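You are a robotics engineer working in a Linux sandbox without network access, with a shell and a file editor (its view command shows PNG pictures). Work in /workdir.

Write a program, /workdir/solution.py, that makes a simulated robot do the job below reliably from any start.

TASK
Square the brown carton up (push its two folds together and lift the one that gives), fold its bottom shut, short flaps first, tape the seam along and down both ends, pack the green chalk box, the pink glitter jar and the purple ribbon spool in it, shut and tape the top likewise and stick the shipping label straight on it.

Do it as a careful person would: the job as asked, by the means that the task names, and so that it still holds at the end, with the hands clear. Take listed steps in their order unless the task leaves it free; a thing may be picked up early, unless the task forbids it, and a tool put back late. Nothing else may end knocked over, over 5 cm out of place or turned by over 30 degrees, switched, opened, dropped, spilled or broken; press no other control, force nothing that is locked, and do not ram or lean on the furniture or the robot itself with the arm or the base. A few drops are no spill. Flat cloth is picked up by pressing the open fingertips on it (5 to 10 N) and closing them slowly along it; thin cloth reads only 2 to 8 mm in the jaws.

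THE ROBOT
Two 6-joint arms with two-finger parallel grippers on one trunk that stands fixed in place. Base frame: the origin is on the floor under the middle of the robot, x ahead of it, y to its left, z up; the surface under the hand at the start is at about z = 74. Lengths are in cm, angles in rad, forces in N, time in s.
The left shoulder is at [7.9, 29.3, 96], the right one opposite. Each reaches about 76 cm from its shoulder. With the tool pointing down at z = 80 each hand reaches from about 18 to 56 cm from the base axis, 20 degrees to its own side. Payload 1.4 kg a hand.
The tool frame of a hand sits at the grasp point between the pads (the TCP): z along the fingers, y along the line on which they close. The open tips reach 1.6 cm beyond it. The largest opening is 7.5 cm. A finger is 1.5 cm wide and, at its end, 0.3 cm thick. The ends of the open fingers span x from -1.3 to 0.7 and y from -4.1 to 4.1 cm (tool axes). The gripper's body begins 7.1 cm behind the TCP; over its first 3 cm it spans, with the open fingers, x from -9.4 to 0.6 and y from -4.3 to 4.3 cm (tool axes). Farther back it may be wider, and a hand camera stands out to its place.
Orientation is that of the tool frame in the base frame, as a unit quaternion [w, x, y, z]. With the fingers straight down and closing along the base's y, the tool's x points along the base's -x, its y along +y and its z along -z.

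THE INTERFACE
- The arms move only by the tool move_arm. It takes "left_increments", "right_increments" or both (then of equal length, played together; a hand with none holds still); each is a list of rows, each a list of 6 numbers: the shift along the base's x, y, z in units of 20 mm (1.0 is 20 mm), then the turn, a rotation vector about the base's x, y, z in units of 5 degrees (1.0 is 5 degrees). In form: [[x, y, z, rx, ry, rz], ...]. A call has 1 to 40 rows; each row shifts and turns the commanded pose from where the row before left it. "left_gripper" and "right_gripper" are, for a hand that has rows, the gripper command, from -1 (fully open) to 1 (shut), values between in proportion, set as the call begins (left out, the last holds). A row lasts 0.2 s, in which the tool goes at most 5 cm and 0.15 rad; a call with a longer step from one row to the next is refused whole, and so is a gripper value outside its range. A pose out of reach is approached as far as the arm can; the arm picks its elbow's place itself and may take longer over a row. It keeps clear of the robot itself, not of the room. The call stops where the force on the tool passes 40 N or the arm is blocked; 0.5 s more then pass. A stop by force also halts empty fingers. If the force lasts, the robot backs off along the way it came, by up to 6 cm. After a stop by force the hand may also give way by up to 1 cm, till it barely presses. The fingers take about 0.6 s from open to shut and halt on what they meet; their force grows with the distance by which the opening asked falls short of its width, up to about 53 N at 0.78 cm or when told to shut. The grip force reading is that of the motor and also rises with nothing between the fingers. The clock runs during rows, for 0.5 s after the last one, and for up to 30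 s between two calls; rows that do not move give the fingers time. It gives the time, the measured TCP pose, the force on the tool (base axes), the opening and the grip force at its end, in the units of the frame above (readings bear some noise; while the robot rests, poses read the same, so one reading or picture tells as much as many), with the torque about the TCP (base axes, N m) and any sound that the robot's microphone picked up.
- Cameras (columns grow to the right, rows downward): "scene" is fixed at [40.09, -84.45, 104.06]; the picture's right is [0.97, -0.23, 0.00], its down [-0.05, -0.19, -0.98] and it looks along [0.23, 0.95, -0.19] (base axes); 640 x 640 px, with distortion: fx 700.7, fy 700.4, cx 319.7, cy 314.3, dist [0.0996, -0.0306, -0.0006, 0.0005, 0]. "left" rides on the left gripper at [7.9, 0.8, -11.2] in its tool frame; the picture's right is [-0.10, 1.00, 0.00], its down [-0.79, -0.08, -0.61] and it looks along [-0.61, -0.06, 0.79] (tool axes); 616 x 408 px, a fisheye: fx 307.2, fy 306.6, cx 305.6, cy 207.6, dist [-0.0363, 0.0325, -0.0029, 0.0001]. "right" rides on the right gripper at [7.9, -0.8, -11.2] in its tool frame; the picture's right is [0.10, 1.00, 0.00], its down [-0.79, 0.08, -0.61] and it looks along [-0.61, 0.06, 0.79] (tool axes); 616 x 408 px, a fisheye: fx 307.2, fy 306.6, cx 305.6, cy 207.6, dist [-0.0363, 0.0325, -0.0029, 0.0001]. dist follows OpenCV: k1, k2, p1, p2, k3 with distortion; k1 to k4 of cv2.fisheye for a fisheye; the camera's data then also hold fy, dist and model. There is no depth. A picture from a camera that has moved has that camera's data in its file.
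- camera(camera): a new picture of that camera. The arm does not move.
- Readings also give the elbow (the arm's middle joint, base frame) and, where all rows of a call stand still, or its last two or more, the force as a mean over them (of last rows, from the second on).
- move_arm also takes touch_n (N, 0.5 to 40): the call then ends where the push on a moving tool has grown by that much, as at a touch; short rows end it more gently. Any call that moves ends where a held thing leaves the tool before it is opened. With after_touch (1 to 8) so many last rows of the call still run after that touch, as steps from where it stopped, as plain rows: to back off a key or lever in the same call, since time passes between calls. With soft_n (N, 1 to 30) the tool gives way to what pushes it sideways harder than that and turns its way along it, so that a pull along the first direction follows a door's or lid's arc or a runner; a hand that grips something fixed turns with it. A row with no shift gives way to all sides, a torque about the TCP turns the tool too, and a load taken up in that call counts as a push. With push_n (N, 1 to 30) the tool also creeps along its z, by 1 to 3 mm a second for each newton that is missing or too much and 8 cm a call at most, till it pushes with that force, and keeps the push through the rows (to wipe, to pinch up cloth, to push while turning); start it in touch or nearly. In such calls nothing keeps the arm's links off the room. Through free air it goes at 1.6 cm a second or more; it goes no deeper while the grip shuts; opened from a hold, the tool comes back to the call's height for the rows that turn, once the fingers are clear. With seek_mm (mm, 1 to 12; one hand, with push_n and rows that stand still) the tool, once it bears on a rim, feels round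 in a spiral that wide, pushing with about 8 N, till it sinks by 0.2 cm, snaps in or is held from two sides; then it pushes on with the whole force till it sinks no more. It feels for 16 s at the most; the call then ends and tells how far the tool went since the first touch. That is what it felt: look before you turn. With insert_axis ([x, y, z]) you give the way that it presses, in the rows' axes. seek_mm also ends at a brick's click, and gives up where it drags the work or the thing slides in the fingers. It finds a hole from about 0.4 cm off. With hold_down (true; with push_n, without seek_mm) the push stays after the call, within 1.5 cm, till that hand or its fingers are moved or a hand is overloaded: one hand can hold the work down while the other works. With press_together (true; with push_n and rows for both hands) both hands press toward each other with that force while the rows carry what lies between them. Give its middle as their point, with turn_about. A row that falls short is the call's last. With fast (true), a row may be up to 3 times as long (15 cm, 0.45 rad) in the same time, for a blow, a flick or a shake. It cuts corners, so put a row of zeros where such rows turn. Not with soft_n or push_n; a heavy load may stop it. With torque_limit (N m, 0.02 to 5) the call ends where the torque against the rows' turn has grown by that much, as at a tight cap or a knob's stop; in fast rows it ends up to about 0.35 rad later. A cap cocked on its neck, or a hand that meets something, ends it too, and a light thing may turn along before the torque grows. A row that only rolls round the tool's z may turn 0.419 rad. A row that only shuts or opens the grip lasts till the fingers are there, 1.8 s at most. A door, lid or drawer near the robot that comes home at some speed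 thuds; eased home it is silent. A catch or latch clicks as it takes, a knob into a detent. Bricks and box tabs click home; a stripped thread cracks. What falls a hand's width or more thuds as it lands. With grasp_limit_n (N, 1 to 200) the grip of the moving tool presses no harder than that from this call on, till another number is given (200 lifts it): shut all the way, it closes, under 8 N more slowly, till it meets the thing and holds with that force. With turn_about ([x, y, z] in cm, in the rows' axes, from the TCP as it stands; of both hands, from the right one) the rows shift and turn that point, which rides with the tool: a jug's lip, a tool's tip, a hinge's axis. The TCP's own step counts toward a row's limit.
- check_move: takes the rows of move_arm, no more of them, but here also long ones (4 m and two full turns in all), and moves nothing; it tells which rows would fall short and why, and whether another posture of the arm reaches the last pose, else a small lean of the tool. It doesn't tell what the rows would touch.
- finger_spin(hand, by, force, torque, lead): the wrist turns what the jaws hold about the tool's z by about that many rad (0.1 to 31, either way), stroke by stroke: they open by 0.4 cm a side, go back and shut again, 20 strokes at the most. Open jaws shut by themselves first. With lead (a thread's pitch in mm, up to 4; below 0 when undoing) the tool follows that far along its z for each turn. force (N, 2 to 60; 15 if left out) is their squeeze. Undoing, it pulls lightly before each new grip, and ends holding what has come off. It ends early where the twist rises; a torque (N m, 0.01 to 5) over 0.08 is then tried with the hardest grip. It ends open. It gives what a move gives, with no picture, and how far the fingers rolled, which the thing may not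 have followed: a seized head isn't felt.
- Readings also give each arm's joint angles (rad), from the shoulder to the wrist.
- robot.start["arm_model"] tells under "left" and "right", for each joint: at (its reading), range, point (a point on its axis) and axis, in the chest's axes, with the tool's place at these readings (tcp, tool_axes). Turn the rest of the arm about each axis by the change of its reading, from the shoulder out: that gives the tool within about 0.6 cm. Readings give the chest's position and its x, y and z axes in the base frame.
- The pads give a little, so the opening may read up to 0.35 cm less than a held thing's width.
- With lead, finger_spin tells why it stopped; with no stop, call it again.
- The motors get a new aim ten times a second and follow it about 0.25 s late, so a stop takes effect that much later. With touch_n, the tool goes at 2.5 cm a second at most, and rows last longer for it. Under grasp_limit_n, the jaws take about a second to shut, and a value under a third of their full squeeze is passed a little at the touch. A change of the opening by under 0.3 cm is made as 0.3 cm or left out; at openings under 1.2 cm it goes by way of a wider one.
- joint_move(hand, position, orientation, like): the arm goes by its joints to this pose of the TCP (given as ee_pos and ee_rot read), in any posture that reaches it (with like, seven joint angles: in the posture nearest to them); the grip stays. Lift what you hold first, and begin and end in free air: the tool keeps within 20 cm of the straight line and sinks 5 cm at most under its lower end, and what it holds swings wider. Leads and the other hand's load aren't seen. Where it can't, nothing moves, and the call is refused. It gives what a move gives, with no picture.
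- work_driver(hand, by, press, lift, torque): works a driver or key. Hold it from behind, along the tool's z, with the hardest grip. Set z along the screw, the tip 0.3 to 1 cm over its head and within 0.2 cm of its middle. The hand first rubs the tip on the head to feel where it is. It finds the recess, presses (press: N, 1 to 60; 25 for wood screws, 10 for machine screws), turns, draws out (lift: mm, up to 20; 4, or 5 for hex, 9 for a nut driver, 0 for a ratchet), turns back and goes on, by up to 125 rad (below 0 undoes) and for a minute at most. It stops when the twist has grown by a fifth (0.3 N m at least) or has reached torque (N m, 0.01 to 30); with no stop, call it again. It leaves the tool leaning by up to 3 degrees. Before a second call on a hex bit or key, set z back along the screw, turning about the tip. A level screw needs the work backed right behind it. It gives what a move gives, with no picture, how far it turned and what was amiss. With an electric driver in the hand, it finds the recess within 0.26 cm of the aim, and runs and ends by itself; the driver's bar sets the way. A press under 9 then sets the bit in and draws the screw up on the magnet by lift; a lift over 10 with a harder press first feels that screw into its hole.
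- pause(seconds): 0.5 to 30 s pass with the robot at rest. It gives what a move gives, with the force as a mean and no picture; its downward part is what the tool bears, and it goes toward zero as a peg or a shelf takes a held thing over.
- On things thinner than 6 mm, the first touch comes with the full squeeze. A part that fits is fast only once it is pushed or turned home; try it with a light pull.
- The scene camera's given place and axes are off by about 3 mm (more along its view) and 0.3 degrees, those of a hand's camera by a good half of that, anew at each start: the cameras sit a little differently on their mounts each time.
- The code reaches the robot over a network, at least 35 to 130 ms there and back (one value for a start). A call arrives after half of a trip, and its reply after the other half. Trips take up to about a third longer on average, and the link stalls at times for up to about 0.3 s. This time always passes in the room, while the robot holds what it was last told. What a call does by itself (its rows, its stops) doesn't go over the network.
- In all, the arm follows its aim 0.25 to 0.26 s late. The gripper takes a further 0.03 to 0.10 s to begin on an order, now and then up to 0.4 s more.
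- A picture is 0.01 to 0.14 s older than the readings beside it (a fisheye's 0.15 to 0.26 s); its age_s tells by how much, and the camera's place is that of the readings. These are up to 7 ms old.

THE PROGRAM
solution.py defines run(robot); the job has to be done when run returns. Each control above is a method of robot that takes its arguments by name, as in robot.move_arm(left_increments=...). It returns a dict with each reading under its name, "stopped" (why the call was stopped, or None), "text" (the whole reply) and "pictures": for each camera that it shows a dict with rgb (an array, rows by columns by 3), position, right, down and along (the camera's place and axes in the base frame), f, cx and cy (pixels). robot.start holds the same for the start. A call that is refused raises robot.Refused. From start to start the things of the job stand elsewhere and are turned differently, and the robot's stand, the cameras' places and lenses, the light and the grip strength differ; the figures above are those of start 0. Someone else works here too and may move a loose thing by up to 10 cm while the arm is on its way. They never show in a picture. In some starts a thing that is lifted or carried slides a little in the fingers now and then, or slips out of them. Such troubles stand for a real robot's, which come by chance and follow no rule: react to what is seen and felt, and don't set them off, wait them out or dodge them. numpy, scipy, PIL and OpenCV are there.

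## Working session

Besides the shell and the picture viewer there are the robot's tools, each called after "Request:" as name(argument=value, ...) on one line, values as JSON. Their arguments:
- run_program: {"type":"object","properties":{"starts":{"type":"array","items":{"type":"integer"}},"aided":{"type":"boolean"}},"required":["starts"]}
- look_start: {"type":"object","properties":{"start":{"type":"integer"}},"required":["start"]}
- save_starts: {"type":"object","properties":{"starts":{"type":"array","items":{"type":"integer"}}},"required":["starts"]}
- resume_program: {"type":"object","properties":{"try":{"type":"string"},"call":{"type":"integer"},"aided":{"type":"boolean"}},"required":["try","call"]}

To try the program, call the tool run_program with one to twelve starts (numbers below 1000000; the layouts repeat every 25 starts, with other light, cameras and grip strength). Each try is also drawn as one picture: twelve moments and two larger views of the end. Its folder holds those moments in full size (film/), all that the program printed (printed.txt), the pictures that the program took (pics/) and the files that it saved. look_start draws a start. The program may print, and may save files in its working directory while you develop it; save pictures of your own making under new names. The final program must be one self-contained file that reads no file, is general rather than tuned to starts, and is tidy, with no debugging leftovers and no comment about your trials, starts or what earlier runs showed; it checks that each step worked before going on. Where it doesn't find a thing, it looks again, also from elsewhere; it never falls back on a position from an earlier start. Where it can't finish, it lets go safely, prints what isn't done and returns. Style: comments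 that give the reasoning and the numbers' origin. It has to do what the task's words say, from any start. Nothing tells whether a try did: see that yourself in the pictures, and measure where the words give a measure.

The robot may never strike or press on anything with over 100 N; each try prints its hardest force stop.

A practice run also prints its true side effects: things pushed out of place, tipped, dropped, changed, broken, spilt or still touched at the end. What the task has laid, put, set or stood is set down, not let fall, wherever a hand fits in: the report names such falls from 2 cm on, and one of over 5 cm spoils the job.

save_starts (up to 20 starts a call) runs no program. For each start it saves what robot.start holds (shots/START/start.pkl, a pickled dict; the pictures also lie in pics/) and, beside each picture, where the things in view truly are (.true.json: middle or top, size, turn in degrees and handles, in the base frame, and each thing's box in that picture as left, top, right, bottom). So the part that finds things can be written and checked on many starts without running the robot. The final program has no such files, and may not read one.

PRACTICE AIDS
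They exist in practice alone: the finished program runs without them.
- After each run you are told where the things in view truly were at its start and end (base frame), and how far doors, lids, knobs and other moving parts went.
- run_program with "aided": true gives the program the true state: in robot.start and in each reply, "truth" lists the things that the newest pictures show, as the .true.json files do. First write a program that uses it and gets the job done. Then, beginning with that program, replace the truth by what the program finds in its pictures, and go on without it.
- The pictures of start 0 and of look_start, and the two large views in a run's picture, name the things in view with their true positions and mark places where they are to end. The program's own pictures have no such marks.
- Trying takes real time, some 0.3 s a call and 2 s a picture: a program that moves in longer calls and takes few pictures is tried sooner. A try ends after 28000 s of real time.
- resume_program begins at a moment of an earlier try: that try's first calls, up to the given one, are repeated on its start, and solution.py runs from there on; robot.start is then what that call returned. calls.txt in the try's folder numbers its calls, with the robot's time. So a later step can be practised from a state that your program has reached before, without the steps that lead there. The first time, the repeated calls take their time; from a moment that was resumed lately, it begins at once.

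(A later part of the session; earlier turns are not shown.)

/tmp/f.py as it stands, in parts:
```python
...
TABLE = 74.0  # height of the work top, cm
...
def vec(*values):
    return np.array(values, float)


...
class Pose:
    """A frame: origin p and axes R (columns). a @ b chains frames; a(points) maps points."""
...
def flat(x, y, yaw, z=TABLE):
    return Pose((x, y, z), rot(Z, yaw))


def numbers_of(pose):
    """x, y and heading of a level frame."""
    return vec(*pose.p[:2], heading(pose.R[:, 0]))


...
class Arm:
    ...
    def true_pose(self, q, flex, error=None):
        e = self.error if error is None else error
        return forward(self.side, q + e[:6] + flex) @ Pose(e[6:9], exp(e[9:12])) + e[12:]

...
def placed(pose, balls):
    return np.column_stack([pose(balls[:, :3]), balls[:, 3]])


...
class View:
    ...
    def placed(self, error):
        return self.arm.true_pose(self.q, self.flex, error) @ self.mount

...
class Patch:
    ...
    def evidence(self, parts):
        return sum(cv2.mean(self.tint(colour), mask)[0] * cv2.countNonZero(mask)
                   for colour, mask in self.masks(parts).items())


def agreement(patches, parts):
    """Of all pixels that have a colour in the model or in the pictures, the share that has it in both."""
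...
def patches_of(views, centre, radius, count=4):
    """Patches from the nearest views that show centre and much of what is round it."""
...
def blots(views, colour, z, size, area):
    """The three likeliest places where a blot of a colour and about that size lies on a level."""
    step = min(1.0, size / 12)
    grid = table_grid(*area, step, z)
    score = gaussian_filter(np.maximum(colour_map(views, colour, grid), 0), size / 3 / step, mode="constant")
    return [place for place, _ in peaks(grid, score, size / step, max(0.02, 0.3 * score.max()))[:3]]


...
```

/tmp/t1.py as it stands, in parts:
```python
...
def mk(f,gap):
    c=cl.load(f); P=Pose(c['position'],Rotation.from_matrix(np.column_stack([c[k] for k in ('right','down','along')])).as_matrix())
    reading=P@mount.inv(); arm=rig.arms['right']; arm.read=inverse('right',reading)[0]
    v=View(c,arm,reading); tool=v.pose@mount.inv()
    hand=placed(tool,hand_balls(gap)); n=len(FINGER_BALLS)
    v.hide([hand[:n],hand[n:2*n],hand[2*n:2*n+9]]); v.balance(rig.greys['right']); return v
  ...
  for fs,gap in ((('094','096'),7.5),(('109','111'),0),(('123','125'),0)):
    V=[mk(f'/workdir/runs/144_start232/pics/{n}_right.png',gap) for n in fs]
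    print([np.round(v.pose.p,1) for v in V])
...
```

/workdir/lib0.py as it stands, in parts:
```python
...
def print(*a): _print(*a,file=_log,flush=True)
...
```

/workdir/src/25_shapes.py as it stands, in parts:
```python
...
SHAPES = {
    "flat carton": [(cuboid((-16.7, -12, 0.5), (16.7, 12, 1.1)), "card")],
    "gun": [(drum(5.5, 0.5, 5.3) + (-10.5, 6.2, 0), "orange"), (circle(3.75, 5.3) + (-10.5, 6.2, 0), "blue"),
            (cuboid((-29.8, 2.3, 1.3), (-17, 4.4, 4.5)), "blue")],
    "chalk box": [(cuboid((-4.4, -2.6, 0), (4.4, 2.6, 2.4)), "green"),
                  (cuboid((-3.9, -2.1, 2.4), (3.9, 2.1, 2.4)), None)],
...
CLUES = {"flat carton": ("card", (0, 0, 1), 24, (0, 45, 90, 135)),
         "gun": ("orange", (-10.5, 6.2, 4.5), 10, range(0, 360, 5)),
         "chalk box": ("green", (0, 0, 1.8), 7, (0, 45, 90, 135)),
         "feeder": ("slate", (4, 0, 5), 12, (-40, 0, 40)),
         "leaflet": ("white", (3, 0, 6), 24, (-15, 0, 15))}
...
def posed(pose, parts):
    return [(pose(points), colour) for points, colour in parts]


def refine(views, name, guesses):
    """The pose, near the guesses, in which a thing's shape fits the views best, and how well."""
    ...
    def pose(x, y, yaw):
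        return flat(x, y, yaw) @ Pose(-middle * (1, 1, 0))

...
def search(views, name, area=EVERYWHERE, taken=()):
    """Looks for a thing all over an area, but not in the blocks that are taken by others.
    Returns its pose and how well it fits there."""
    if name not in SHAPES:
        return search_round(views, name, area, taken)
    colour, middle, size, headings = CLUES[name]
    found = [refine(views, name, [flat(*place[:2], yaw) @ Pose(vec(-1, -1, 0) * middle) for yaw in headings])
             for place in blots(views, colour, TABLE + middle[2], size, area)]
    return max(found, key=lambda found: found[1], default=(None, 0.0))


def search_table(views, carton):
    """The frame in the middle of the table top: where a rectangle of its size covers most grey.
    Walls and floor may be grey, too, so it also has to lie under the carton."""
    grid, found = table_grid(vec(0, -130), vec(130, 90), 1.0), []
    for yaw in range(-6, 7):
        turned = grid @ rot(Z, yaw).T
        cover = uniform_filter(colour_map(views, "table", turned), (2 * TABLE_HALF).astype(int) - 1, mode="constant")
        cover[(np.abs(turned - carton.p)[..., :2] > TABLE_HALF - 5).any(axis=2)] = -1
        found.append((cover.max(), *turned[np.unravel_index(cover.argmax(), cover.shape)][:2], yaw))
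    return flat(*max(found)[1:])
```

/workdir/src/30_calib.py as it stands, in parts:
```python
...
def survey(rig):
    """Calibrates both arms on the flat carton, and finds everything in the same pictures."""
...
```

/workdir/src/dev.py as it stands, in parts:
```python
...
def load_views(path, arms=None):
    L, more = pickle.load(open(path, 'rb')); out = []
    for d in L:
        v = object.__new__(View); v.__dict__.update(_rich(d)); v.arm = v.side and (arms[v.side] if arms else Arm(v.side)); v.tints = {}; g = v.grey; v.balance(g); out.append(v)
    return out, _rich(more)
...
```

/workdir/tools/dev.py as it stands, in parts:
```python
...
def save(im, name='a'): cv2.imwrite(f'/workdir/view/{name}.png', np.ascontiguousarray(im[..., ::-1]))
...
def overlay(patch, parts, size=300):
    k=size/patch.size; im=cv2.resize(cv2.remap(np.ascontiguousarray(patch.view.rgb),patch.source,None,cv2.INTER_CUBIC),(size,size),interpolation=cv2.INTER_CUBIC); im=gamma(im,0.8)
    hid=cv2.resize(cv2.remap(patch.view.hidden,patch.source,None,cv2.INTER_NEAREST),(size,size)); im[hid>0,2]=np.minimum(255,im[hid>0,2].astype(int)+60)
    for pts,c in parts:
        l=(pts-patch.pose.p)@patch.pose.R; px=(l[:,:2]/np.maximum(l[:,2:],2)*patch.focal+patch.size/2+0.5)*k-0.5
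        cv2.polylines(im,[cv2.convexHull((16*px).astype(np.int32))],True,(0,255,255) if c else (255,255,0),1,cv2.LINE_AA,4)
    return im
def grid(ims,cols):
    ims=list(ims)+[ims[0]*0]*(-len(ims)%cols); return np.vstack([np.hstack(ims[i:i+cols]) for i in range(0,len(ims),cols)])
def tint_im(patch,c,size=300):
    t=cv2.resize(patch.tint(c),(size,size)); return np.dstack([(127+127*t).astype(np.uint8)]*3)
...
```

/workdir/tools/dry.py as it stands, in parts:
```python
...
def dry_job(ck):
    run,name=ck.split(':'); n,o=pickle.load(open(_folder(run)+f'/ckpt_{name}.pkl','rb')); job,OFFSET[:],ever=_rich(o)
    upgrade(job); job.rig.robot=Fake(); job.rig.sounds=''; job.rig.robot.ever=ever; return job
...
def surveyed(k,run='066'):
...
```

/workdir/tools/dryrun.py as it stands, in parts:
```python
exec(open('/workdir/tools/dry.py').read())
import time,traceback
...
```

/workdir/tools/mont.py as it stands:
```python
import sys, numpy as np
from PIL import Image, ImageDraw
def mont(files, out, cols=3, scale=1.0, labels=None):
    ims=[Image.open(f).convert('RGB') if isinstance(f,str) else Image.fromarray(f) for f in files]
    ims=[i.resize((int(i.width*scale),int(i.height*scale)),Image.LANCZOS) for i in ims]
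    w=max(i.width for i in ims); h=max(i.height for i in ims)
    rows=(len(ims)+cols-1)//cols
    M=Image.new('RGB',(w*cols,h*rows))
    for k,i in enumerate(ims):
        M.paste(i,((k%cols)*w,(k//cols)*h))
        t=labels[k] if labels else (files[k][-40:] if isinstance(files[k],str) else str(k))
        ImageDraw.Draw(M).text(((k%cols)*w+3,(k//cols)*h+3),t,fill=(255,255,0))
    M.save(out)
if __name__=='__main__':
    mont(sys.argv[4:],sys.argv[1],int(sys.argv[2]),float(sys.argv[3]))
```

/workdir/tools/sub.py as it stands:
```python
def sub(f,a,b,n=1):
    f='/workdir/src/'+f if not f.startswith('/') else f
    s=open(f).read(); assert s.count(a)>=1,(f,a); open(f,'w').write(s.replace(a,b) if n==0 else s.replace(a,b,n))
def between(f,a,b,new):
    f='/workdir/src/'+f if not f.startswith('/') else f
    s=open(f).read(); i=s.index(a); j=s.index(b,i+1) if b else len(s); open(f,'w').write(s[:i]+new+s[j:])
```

```bash
cd /workdir; cat > /tmp/t2.py <<'E'
__name__='x'
exec(open('/tmp/t1.py').read())
import time
ims=[]
for fs,gap in ((('094','096'),7.5),(('109','111'),0),(('123','125'),0)):
    V=[mk(f'/workdir/runs/144_start232/pics/{n}_right.png',gap) for n in fs]
    colour, middle, size, headings = CLUES['gun']
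    area=(vec(62,-43)-20,vec(62,-43)+20)
    B=blots(V,colour,TABLE+middle[2],size,area); print('blots',np.round(B,1))
    t=time.time();p,q=search(V,'gun',area); print(fs,numbers_of(p),q,'roll',p(middle),time.time()-t)
    for k in range(2):
        p2,q2=refine(V,'gun',[flat(*p(middle)[:2], yaw) @ Pose(vec(-1, -1, 0) * middle) for yaw in headings]); print('  again',numbers_of(p2),q2)
    P=patches_of(V,p(middle),25)
    for pp in (p,p2):
        h=posed(pp,SHAPES['gun'][2:]); print('   handle agreement',agreement(P,h),[round(x.evidence(h)) for x in P], [round(x.evidence(posed(pp,SHAPES['gun']))) for x in P])
    for x in P: ims+= [overlay(x,posed(p,SHAPES['gun'])),tint_im(x,'blue')]
save(grid(ims,4))
E
rm -f view/a.png; python3 /tmp/t2.py
```

```text
{'flat carton': array([ 48.9, -19.1, 112.5]), 'table': array([ 66., -12.,   0.]), 'leaflet': array([78.6, -8.1, -1.7]), 'feeder': array([61. , 18.1, 36.2]), 'gun': array([ 78.2, -49.7,  -2.3]), 'chalk box': array([40.8, 15.7, 45.4]), 'ribbon spool': array([53.5, 34.6,  0. ]), 'glitter jar': array([40.8,  3.2,  0. ])}
blots [[ 72.  -46.3  78.5]]
('094', '096') [ 77.5 -50.1  -3.7] 0.6949178565945033 roll [ 67.4 -43.3  78.5] 0.18875789642333984
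  again [ 77.7 -50.1  -3.7] 0.6798453359110681
  again [ 77.7 -50.1  -3.7] 0.6798453359110681
   handle agreement 0.7075840500390931 [305, 869] [1142, 2087]
   handle agreement 0.7049243892981776 [325, 868] [1171, 2050]
blots [[ 62.8 -42.2  78.5]]
('109', '111') [ 77.8 -49.9  -3.5] 0.695349646294793 roll [ 67.7 -43.   78.5] 0.17748141288757324
  again [ 77.9 -49.8  -3.4] 0.6993652053164054
  again [ 77.9 -49.8  -3.4] 0.6993652053164054
   handle agreement 0.6923311016433353 [737, 798] [1894, 1510]
   handle agreement 0.6948686621869273 [750, 802] [1889, 1519]
blots [[ 51.2 -45.5  78.5]]
('123', '125') [ 56.9 -50.4   1.9] 0.6245603751465416 roll [ 46.2 -44.6  78.5] 0.18048572540283203
  again [ 56.9 -50.4   1.9] 0.6100690143337463
  again [ 56.9 -50.4   1.9] 0.6100690143337463
   handle agreement 0.7103470645475186 [407, 1009] [-423, 2118]
   handle agreement 0.7103470645475186 [404, 1010] [-424, 2127]
```

View /workdir/view/a.png

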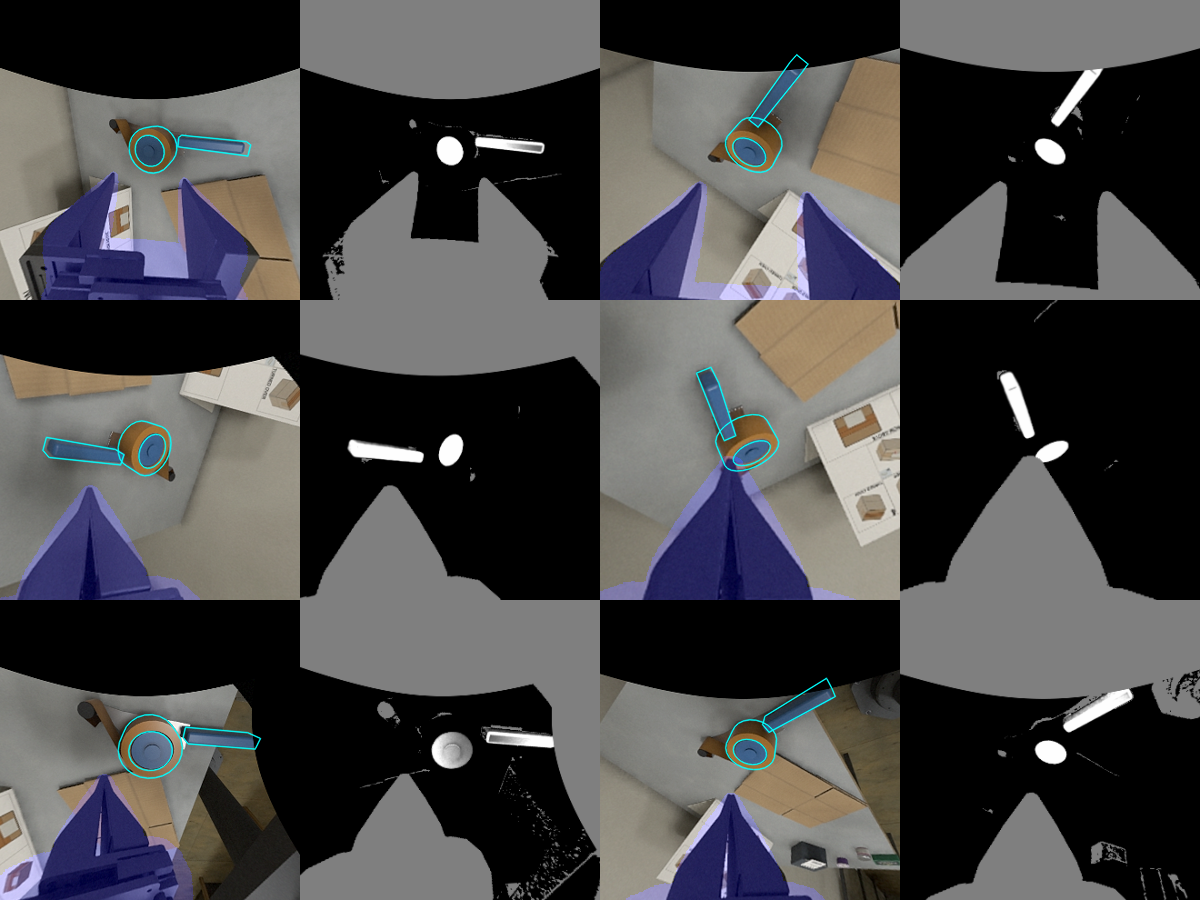

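```bash
cd /workdir; python3 - <<'E'
exec(open('/workdir/tools/sub.py').read())
sub('25_shapes.py','''    colour, middle, size, headings = CLUES[name]
    found = [refine(views, name, [flat(*place[:2], yaw) @ Pose(vec(-1, -1, 0) * middle) for yaw in headings])
             for place in blots(views, colour, TABLE + middle[2], size, area)]
    return max(found, key=lambda found: found[1], default=(None, 0.0))
''','''    colour, middle, size, headings = CLUES[name]

    def about(place):
        return refine(views, name, [flat(*place[:2], yaw) @ Pose(vec(-1, -1, 0) * middle) for yaw in headings])

    def with_handle(pose, quality):
        """The roll alone fits at any heading, so the handle has to be seen, too."""
        handle = agreement(patches_of(views, pose(middle), 25), posed(pose, SHAPES[name][2:]))
        return pose, min(quality, 0.3 + handle)

    found = [about(place) for place in blots(views, colour, TABLE + middle[2], size, area)]
    if name == "gun":  # its thin handle is hit for sure only once the roll's place is known
        found = [with_handle(*guess) for guess in found + [about(pose(middle)) for pose, _ in found]]
    return max(found, key=lambda found: found[1], default=(None, 0.0))
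''')
E
cat > /tmp/t3.py <<'E'
__name__='x'
exec(open('/tmp/t1.py').read())
rng=np.random.default_rng(0)
for fs,gap in ((('094','096'),7.5),(('109','111'),0),(('123','125'),0)):
    V=[mk(f'/workdir/runs/144_start232/pics/{n}_right.png',gap) for n in fs]
    out=[]
    for k in range(12):
        c=vec(64 if fs[0]!='123' else 50,-43)+rng.uniform(-5,5,2)*(k>0)+(k==0)*vec(3,0)
        p,q=search(V,'gun',(c-16,c+16)); out.append(f'{numbers_of(p)[2]:.0f}/{q:.2f}')
    print(fs,out)
for k in range(25):
    try: rig,V,T=surveyed(k)
    except Exception as e: print(k,repr(e)); continue
    import time; t=time.time(); p,q=search(V,'gun'); tp=true_pose(T,'gun') 
    print(k,np.round(numbers_of(p),1),round(q,2), tp and np.round(numbers_of(tp),1),round(time.time()-t,1))
E
python3 /tmp/t3.py; grep -n "search(" src/*.py
```

```text
{'flat carton': array([ 48.9, -19.1, 112.5]), 'table': array([ 66., -12.,   0.]), 'leaflet': array([78.6, -8.1, -1.7]), 'feeder': array([61. , 18.1, 36.2]), 'gun': array([ 78.2, -49.7,  -2.3]), 'chalk box': array([40.8, 15.7, 45.4]), 'ribbon spool': array([53.5, 34.6,  0. ]), 'glitter jar': array([40.8,  3.2,  0. ])}
('094', '096') ['-3/0.68', '-3/0.69', '-3/0.68', '-4/0.70', '-3/0.70', '-3/0.68', '-4/0.70', '-4/0.69', '-3/0.70', '-4/0.68', '-4/0.70', '-3/0.70']
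('109', '111') ['-3/0.70', '-3/0.70', '-3/0.70', '-3/0.70', '-3/0.70', '-3/0.70', '-3/0.70', '-3/0.70', '-3/0.70', '-3/0.70', '-3/0.70', '-3/0.70']
('123', '125') ['2/0.63', '2/0.63', '2/0.63', '2/0.63', '2/0.63', '2/0.63', '2/0.63', '2/0.63', '2/0.63', '2/0.63', '2/0.63', '2/0.63']
0 FileNotFoundError(2, 'No such file or directory')
1 [ 71.5 -43.5   8.7] 0.7 [ 72.6 -42.3  12. ] 0.9
2 FileNotFoundError(2, 'No such file or directory')
3 IndexError('list index out of range')
4 IndexError('list index out of range')
5 IndexError('list index out of range')
6 [ 64.6 -49.7  24.2] 0.72 [ 64.1 -49.3  25. ] 0.8
7 IndexError('list index out of range')
8 IndexError('list index out of range')
9 IndexError('list index out of range')
10 IndexError('list index out of range')
11 [ 75.5 -56.   31.7] 0.71 [ 75.8 -56.2  35. ] 0.9
12 IndexError('list index out of range')
13 IndexError('list index out of range')
14 IndexError('list index out of range')
15 IndexError('list index out of range')
16 [ 70.5 -53.   19.9] 0.67 [ 70.4 -53.4  21. ] 0.8
17 IndexError('list index out of range')
18 [ 71.7 -60.8  19. ] 0.71 [ 71.3 -61.5  18. ] 0.9
19 [ 61.1 -51.3   0.3] 0.72 [ 60.7 -51.6   2. ] 0.9
20 IndexError('list index out of range')
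21 IndexError('list index out of range')
22 IndexError('list index out of range')
23 IndexError('list index out of range')
24 [ 79.4 -68.5   5.9] 0.71 [ 80.  -68.1   8. ] 0.9
src/25_shapes.py:84:def search(views, name, area=EVERYWHERE, taken=()):
src/28_look.py:67:    pose, quality = search(views, name, area, taken)
src/28_look.py:111:        now, quality = search([view], name, (before.p[:2] - 5, before.p[:2] + 5))
```

```bash
cd /workdir; sed -n 88,97p src/dev.py | cut -c1-300; grep -n "dump_views" src/*.py | cut -c1-200; ls runs/*/survey.pkl | awk -F/ '{print $2}' | tail -50 | tr '\n' ' '
```

```text
def dump_views(path, views, **more):
    pickle.dump(([{**{k: _plain(x) for k, x in v.__dict__.items() if k not in ('arm','tints','light','chroma')}, 'side': v.arm and v.arm.side} for v in views], _plain(more)), open(path, 'wb'))
def load_views(path, arms=None):
    L, more = pickle.load(open(path, 'rb')); out = []
    for d in L:
        v = object.__new__(View); v.__dict__.update(_rich(d)); v.arm = v.side and (arms[v.side] if arms else Arm(v.side)); v.tints = {}; g = v.grey; v.balance(g); out.append(v)
    return out, _rich(more)
PIV={'front bottom flap':(0,-7.15,-5.1),'back bottom flap':(0,7.15,-5.1),'front top flap':(0,-7.15,5.1),'back top flap':(0,7.15,5.1),
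     'right bottom flap':(-10.17,0,-4.7),'left bottom flap':(10.17,0,-4.7),'right top flap':(-10.17,0,4.7),'left top flap':(10.17,0,4.7)}
OFFSET=vec(0,0,0)
src/30_calib.py:119:    dump_views('survey.pkl', views, carton=carton, truth=rig.robot.ever)  # DEV
src/90_main.py:122:        dump_views(f'tape{int(carton.sealed)}.pkl', views, carton=carton)  # DEV
src/dev.py:88:def dump_views(path, views, **more):
src/dev.py:126:    dump_views(f'see_{rig.robot.n}.pkl',views,carton=carton,truth=rig.robot.truth)
110_start162 110_start163 110_start164 110_start169 110_start172 113_start175 113_start177 113_start178 113_start180 113_start181 113_start182 113_start183 113_start184 113_start188 113_start193 113_start196 113_start198 115_start200 115_start211 127_start153 127_start161 127_start166 127_start167 127_start169 127_start175 127_start200 127_start211 131_start222 132_start212 134_start156 134_start181 134_start212 134_start222 143_start236 143_start237 143_start238 143_start239 143_start240 143_start241 143_start242 143_start243 144_start227 144_start229 144_start232 144_start244 144_start245 144_start246 144_start247 144_start248 144_start249 
```

```bash
cd /workdir; cat > /tmp/t4.py <<'E'
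exec(open('/workdir/tools/dry.py').read())
import time
for f in sorted(glob.glob('/workdir/runs/1[134]*/survey.pkl'))[-45:]:
    run=f.split('/')[-2]
    try:
        job=dry_job(run+':1'); rig=job.rig
        V,M=load_views(f,rig.arms)
        for v in V:
            if v.arm: v.pose=v.placed(v.arm.error)
        V=[v for v in V if v.arm]
        t=time.time(); p,q=search(V,'gun')
        print(run,np.round(numbers_of(p),1),round(q,2),np.round(numbers_of(rig.things['gun']),1),round(time.time()-t,1))
    except Exception as e: print(run,repr(e))
E
python3 /tmp/t4.py
```

```text
110_start157 [ 78.6 -49.1  -2. ] 0.71 [ 78.6 -49.   -1.8] 1.0
110_start158 [ 67.2 -58.7   8.1] 0.71 [ 67.3 -58.3   9.7] 0.8
110_start159 [ 80.4 -66.2 -15.7] 0.67 [ 80.5 -66.1 -15.7] 0.7
110_start162 [ 71.7 -56.   11.1] 0.67 [ 71.7 -56.   11. ] 0.8
110_start163 [ 63.6 -52.8 -10. ] 0.73 [ 63.6 -52.9 -10.3] 0.9
110_start164 [ 60.8 -57.6  20.8] 0.73 [ 60.7 -57.5  21.5] 0.9
110_start169 [ 61.6 -50.8   0.2] 0.73 [ 61.6 -51.   -0.5] 0.9
110_start172 [ 64.4 -63.6  22. ] 0.71 [ 64.3 -63.7  21.7] 0.8
113_start175 [ 69.  -50.8  10.5] 0.76 [ 68.8 -51.5   9.2] 0.8
113_start177 [ 82.  -51.3  20.8] 0.75 [ 81.9 -51.   22. ] 0.9
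113_start178 [ 68.8 -49.5  25.4] 0.71 [ 68.8 -49.5  25.4] 0.8
113_start180 [ 73.6 -58.2  21.6] 0.72 [ 73.7 -58.4  21. ] 0.8
113_start181 [ 64.4 -50.   24. ] 0.72 [ 64.  -49.6  25. ] 0.8
113_start182 [ 78.5 -49.5  -2.9] 0.73 [ 78.6 -49.5  -2.9] 0.9
113_start183 [ 67.1 -58.8   8.1] 0.71 [ 67.  -59.    7.5] 0.8
113_start184 [ 80.4 -65.9 -15.6] 0.69 [ 80.3 -65.9 -15.7] 0.7
113_start188 [ 63.6 -52.9 -10.4] 0.74 [ 63.6 -52.9 -10.4] 0.9
113_start193 [ 72.  -60.9  18.2] 0.73 [ 72.  -60.9  18.4] 0.9
113_start196 [ 70.2 -51.3   6.6] 0.71 [ 70.2 -51.3   6.7] 0.9
113_start198 [ 67.3 -48.4  28.5] 0.71 [ 67.2 -48.5  28.5] 0.8
115_start200 [ 68.9 -50.9  10.7] 0.74 [ 69.  -50.9  10.6] 0.8
115_start211 [ 75.1 -56.7  30.8] 0.71 [ 75.2 -56.5  31.3] 0.8
131_start222 [ 64.4 -63.4  21.8] 0.71 [ 64.4 -63.6  21.5] 0.8
132_start212 [ 72.  -55.9  11.7] 0.68 [ 72.1 -56.1  11.7] 0.8
134_start156 [ 64.2 -50.2  22.9] 0.73 [ 64.1 -50.2  22.8] 0.8
134_start181 [ 64.3 -50.2  23.1] 0.72 [ 64.1 -49.7  24.8] 0.8
134_start212 [ 71.4 -56.2  10.4] 0.69 [ 71.4 -56.1  10.5] 0.9
134_start222 [ 64.4 -63.4  21.8] 0.71 [ 64.4 -63.3  22.3] 0.8
143_start236 [ 75.5 -56.1  31.4] 0.7 [ 75.4 -55.8  32.2] 0.8
143_start237 [ 71.6 -55.7  11.8] 0.7 [ 71.7 -56.   11.1] 0.8
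143_start238 [ 63.8 -52.8 -10.6] 0.71 [ 63.8 -52.7 -10.5] 0.8
143_start239 [ 60.6 -58.   20.2] 0.72 [ 60.5 -57.6  21.3] 0.9
143_start240 [ 58.6 -59.6  12.8] 0.72 [ 58.5 -59.7  12.5] 0.8
143_start241 [ 70.3 -53.4  19. ] 0.69 [ 70.4 -53.8  17.5] 0.8
143_start242 [ 67.2 -52.1   9.5] 0.74 [ 67.2 -52.1   9.5] 0.8
143_start243 [ 71.6 -61.5  17.4] 0.71 [ 71.6 -61.4  17.5] 0.8
144_start227 [ 81.8 -51.2  21.3] 0.73 [ 81.9 -51.2  21.1] 0.8
144_start229 [ 62.3 -52.6   7.7] 0.71 [ 62.3 -52.3   8.4] 0.7
144_start232 [ 78.2 -49.7  -2.3] 0.7 [ 78.2 -49.7  -2.3] 0.8
144_start244 [ 61.  -51.3   0.1] 0.73 [ 60.8 -51.4  -0.2] 0.8
144_start245 [ 68.2 -52.7   8.5] 0.77 [ 68.2 -52.6   9.1] 0.8
144_start246 [ 70.4 -50.9   7.2] 0.7 [ 70.4 -51.3   6.3] 0.8
144_start247 [ 64.3 -63.4  21.9] 0.72 [ 64.3 -63.4  22.2] 0.8
144_start248 [ 67.6 -47.3  31.8] 0.7 [ 67.6 -47.4  31.6] 0.7
144_start249 [ 79.1 -68.9   4.5] 0.69 [ 79.  -69.    4.2] 0.8
```

```bash
cd /workdir; ./final.py; cp solution.py final_145.py; wc solution.py
```

```text
undefined set()
unused set()
attrs never read set()
2841 lines; 0 over 120
  2841  18938 139852 solution.py
```

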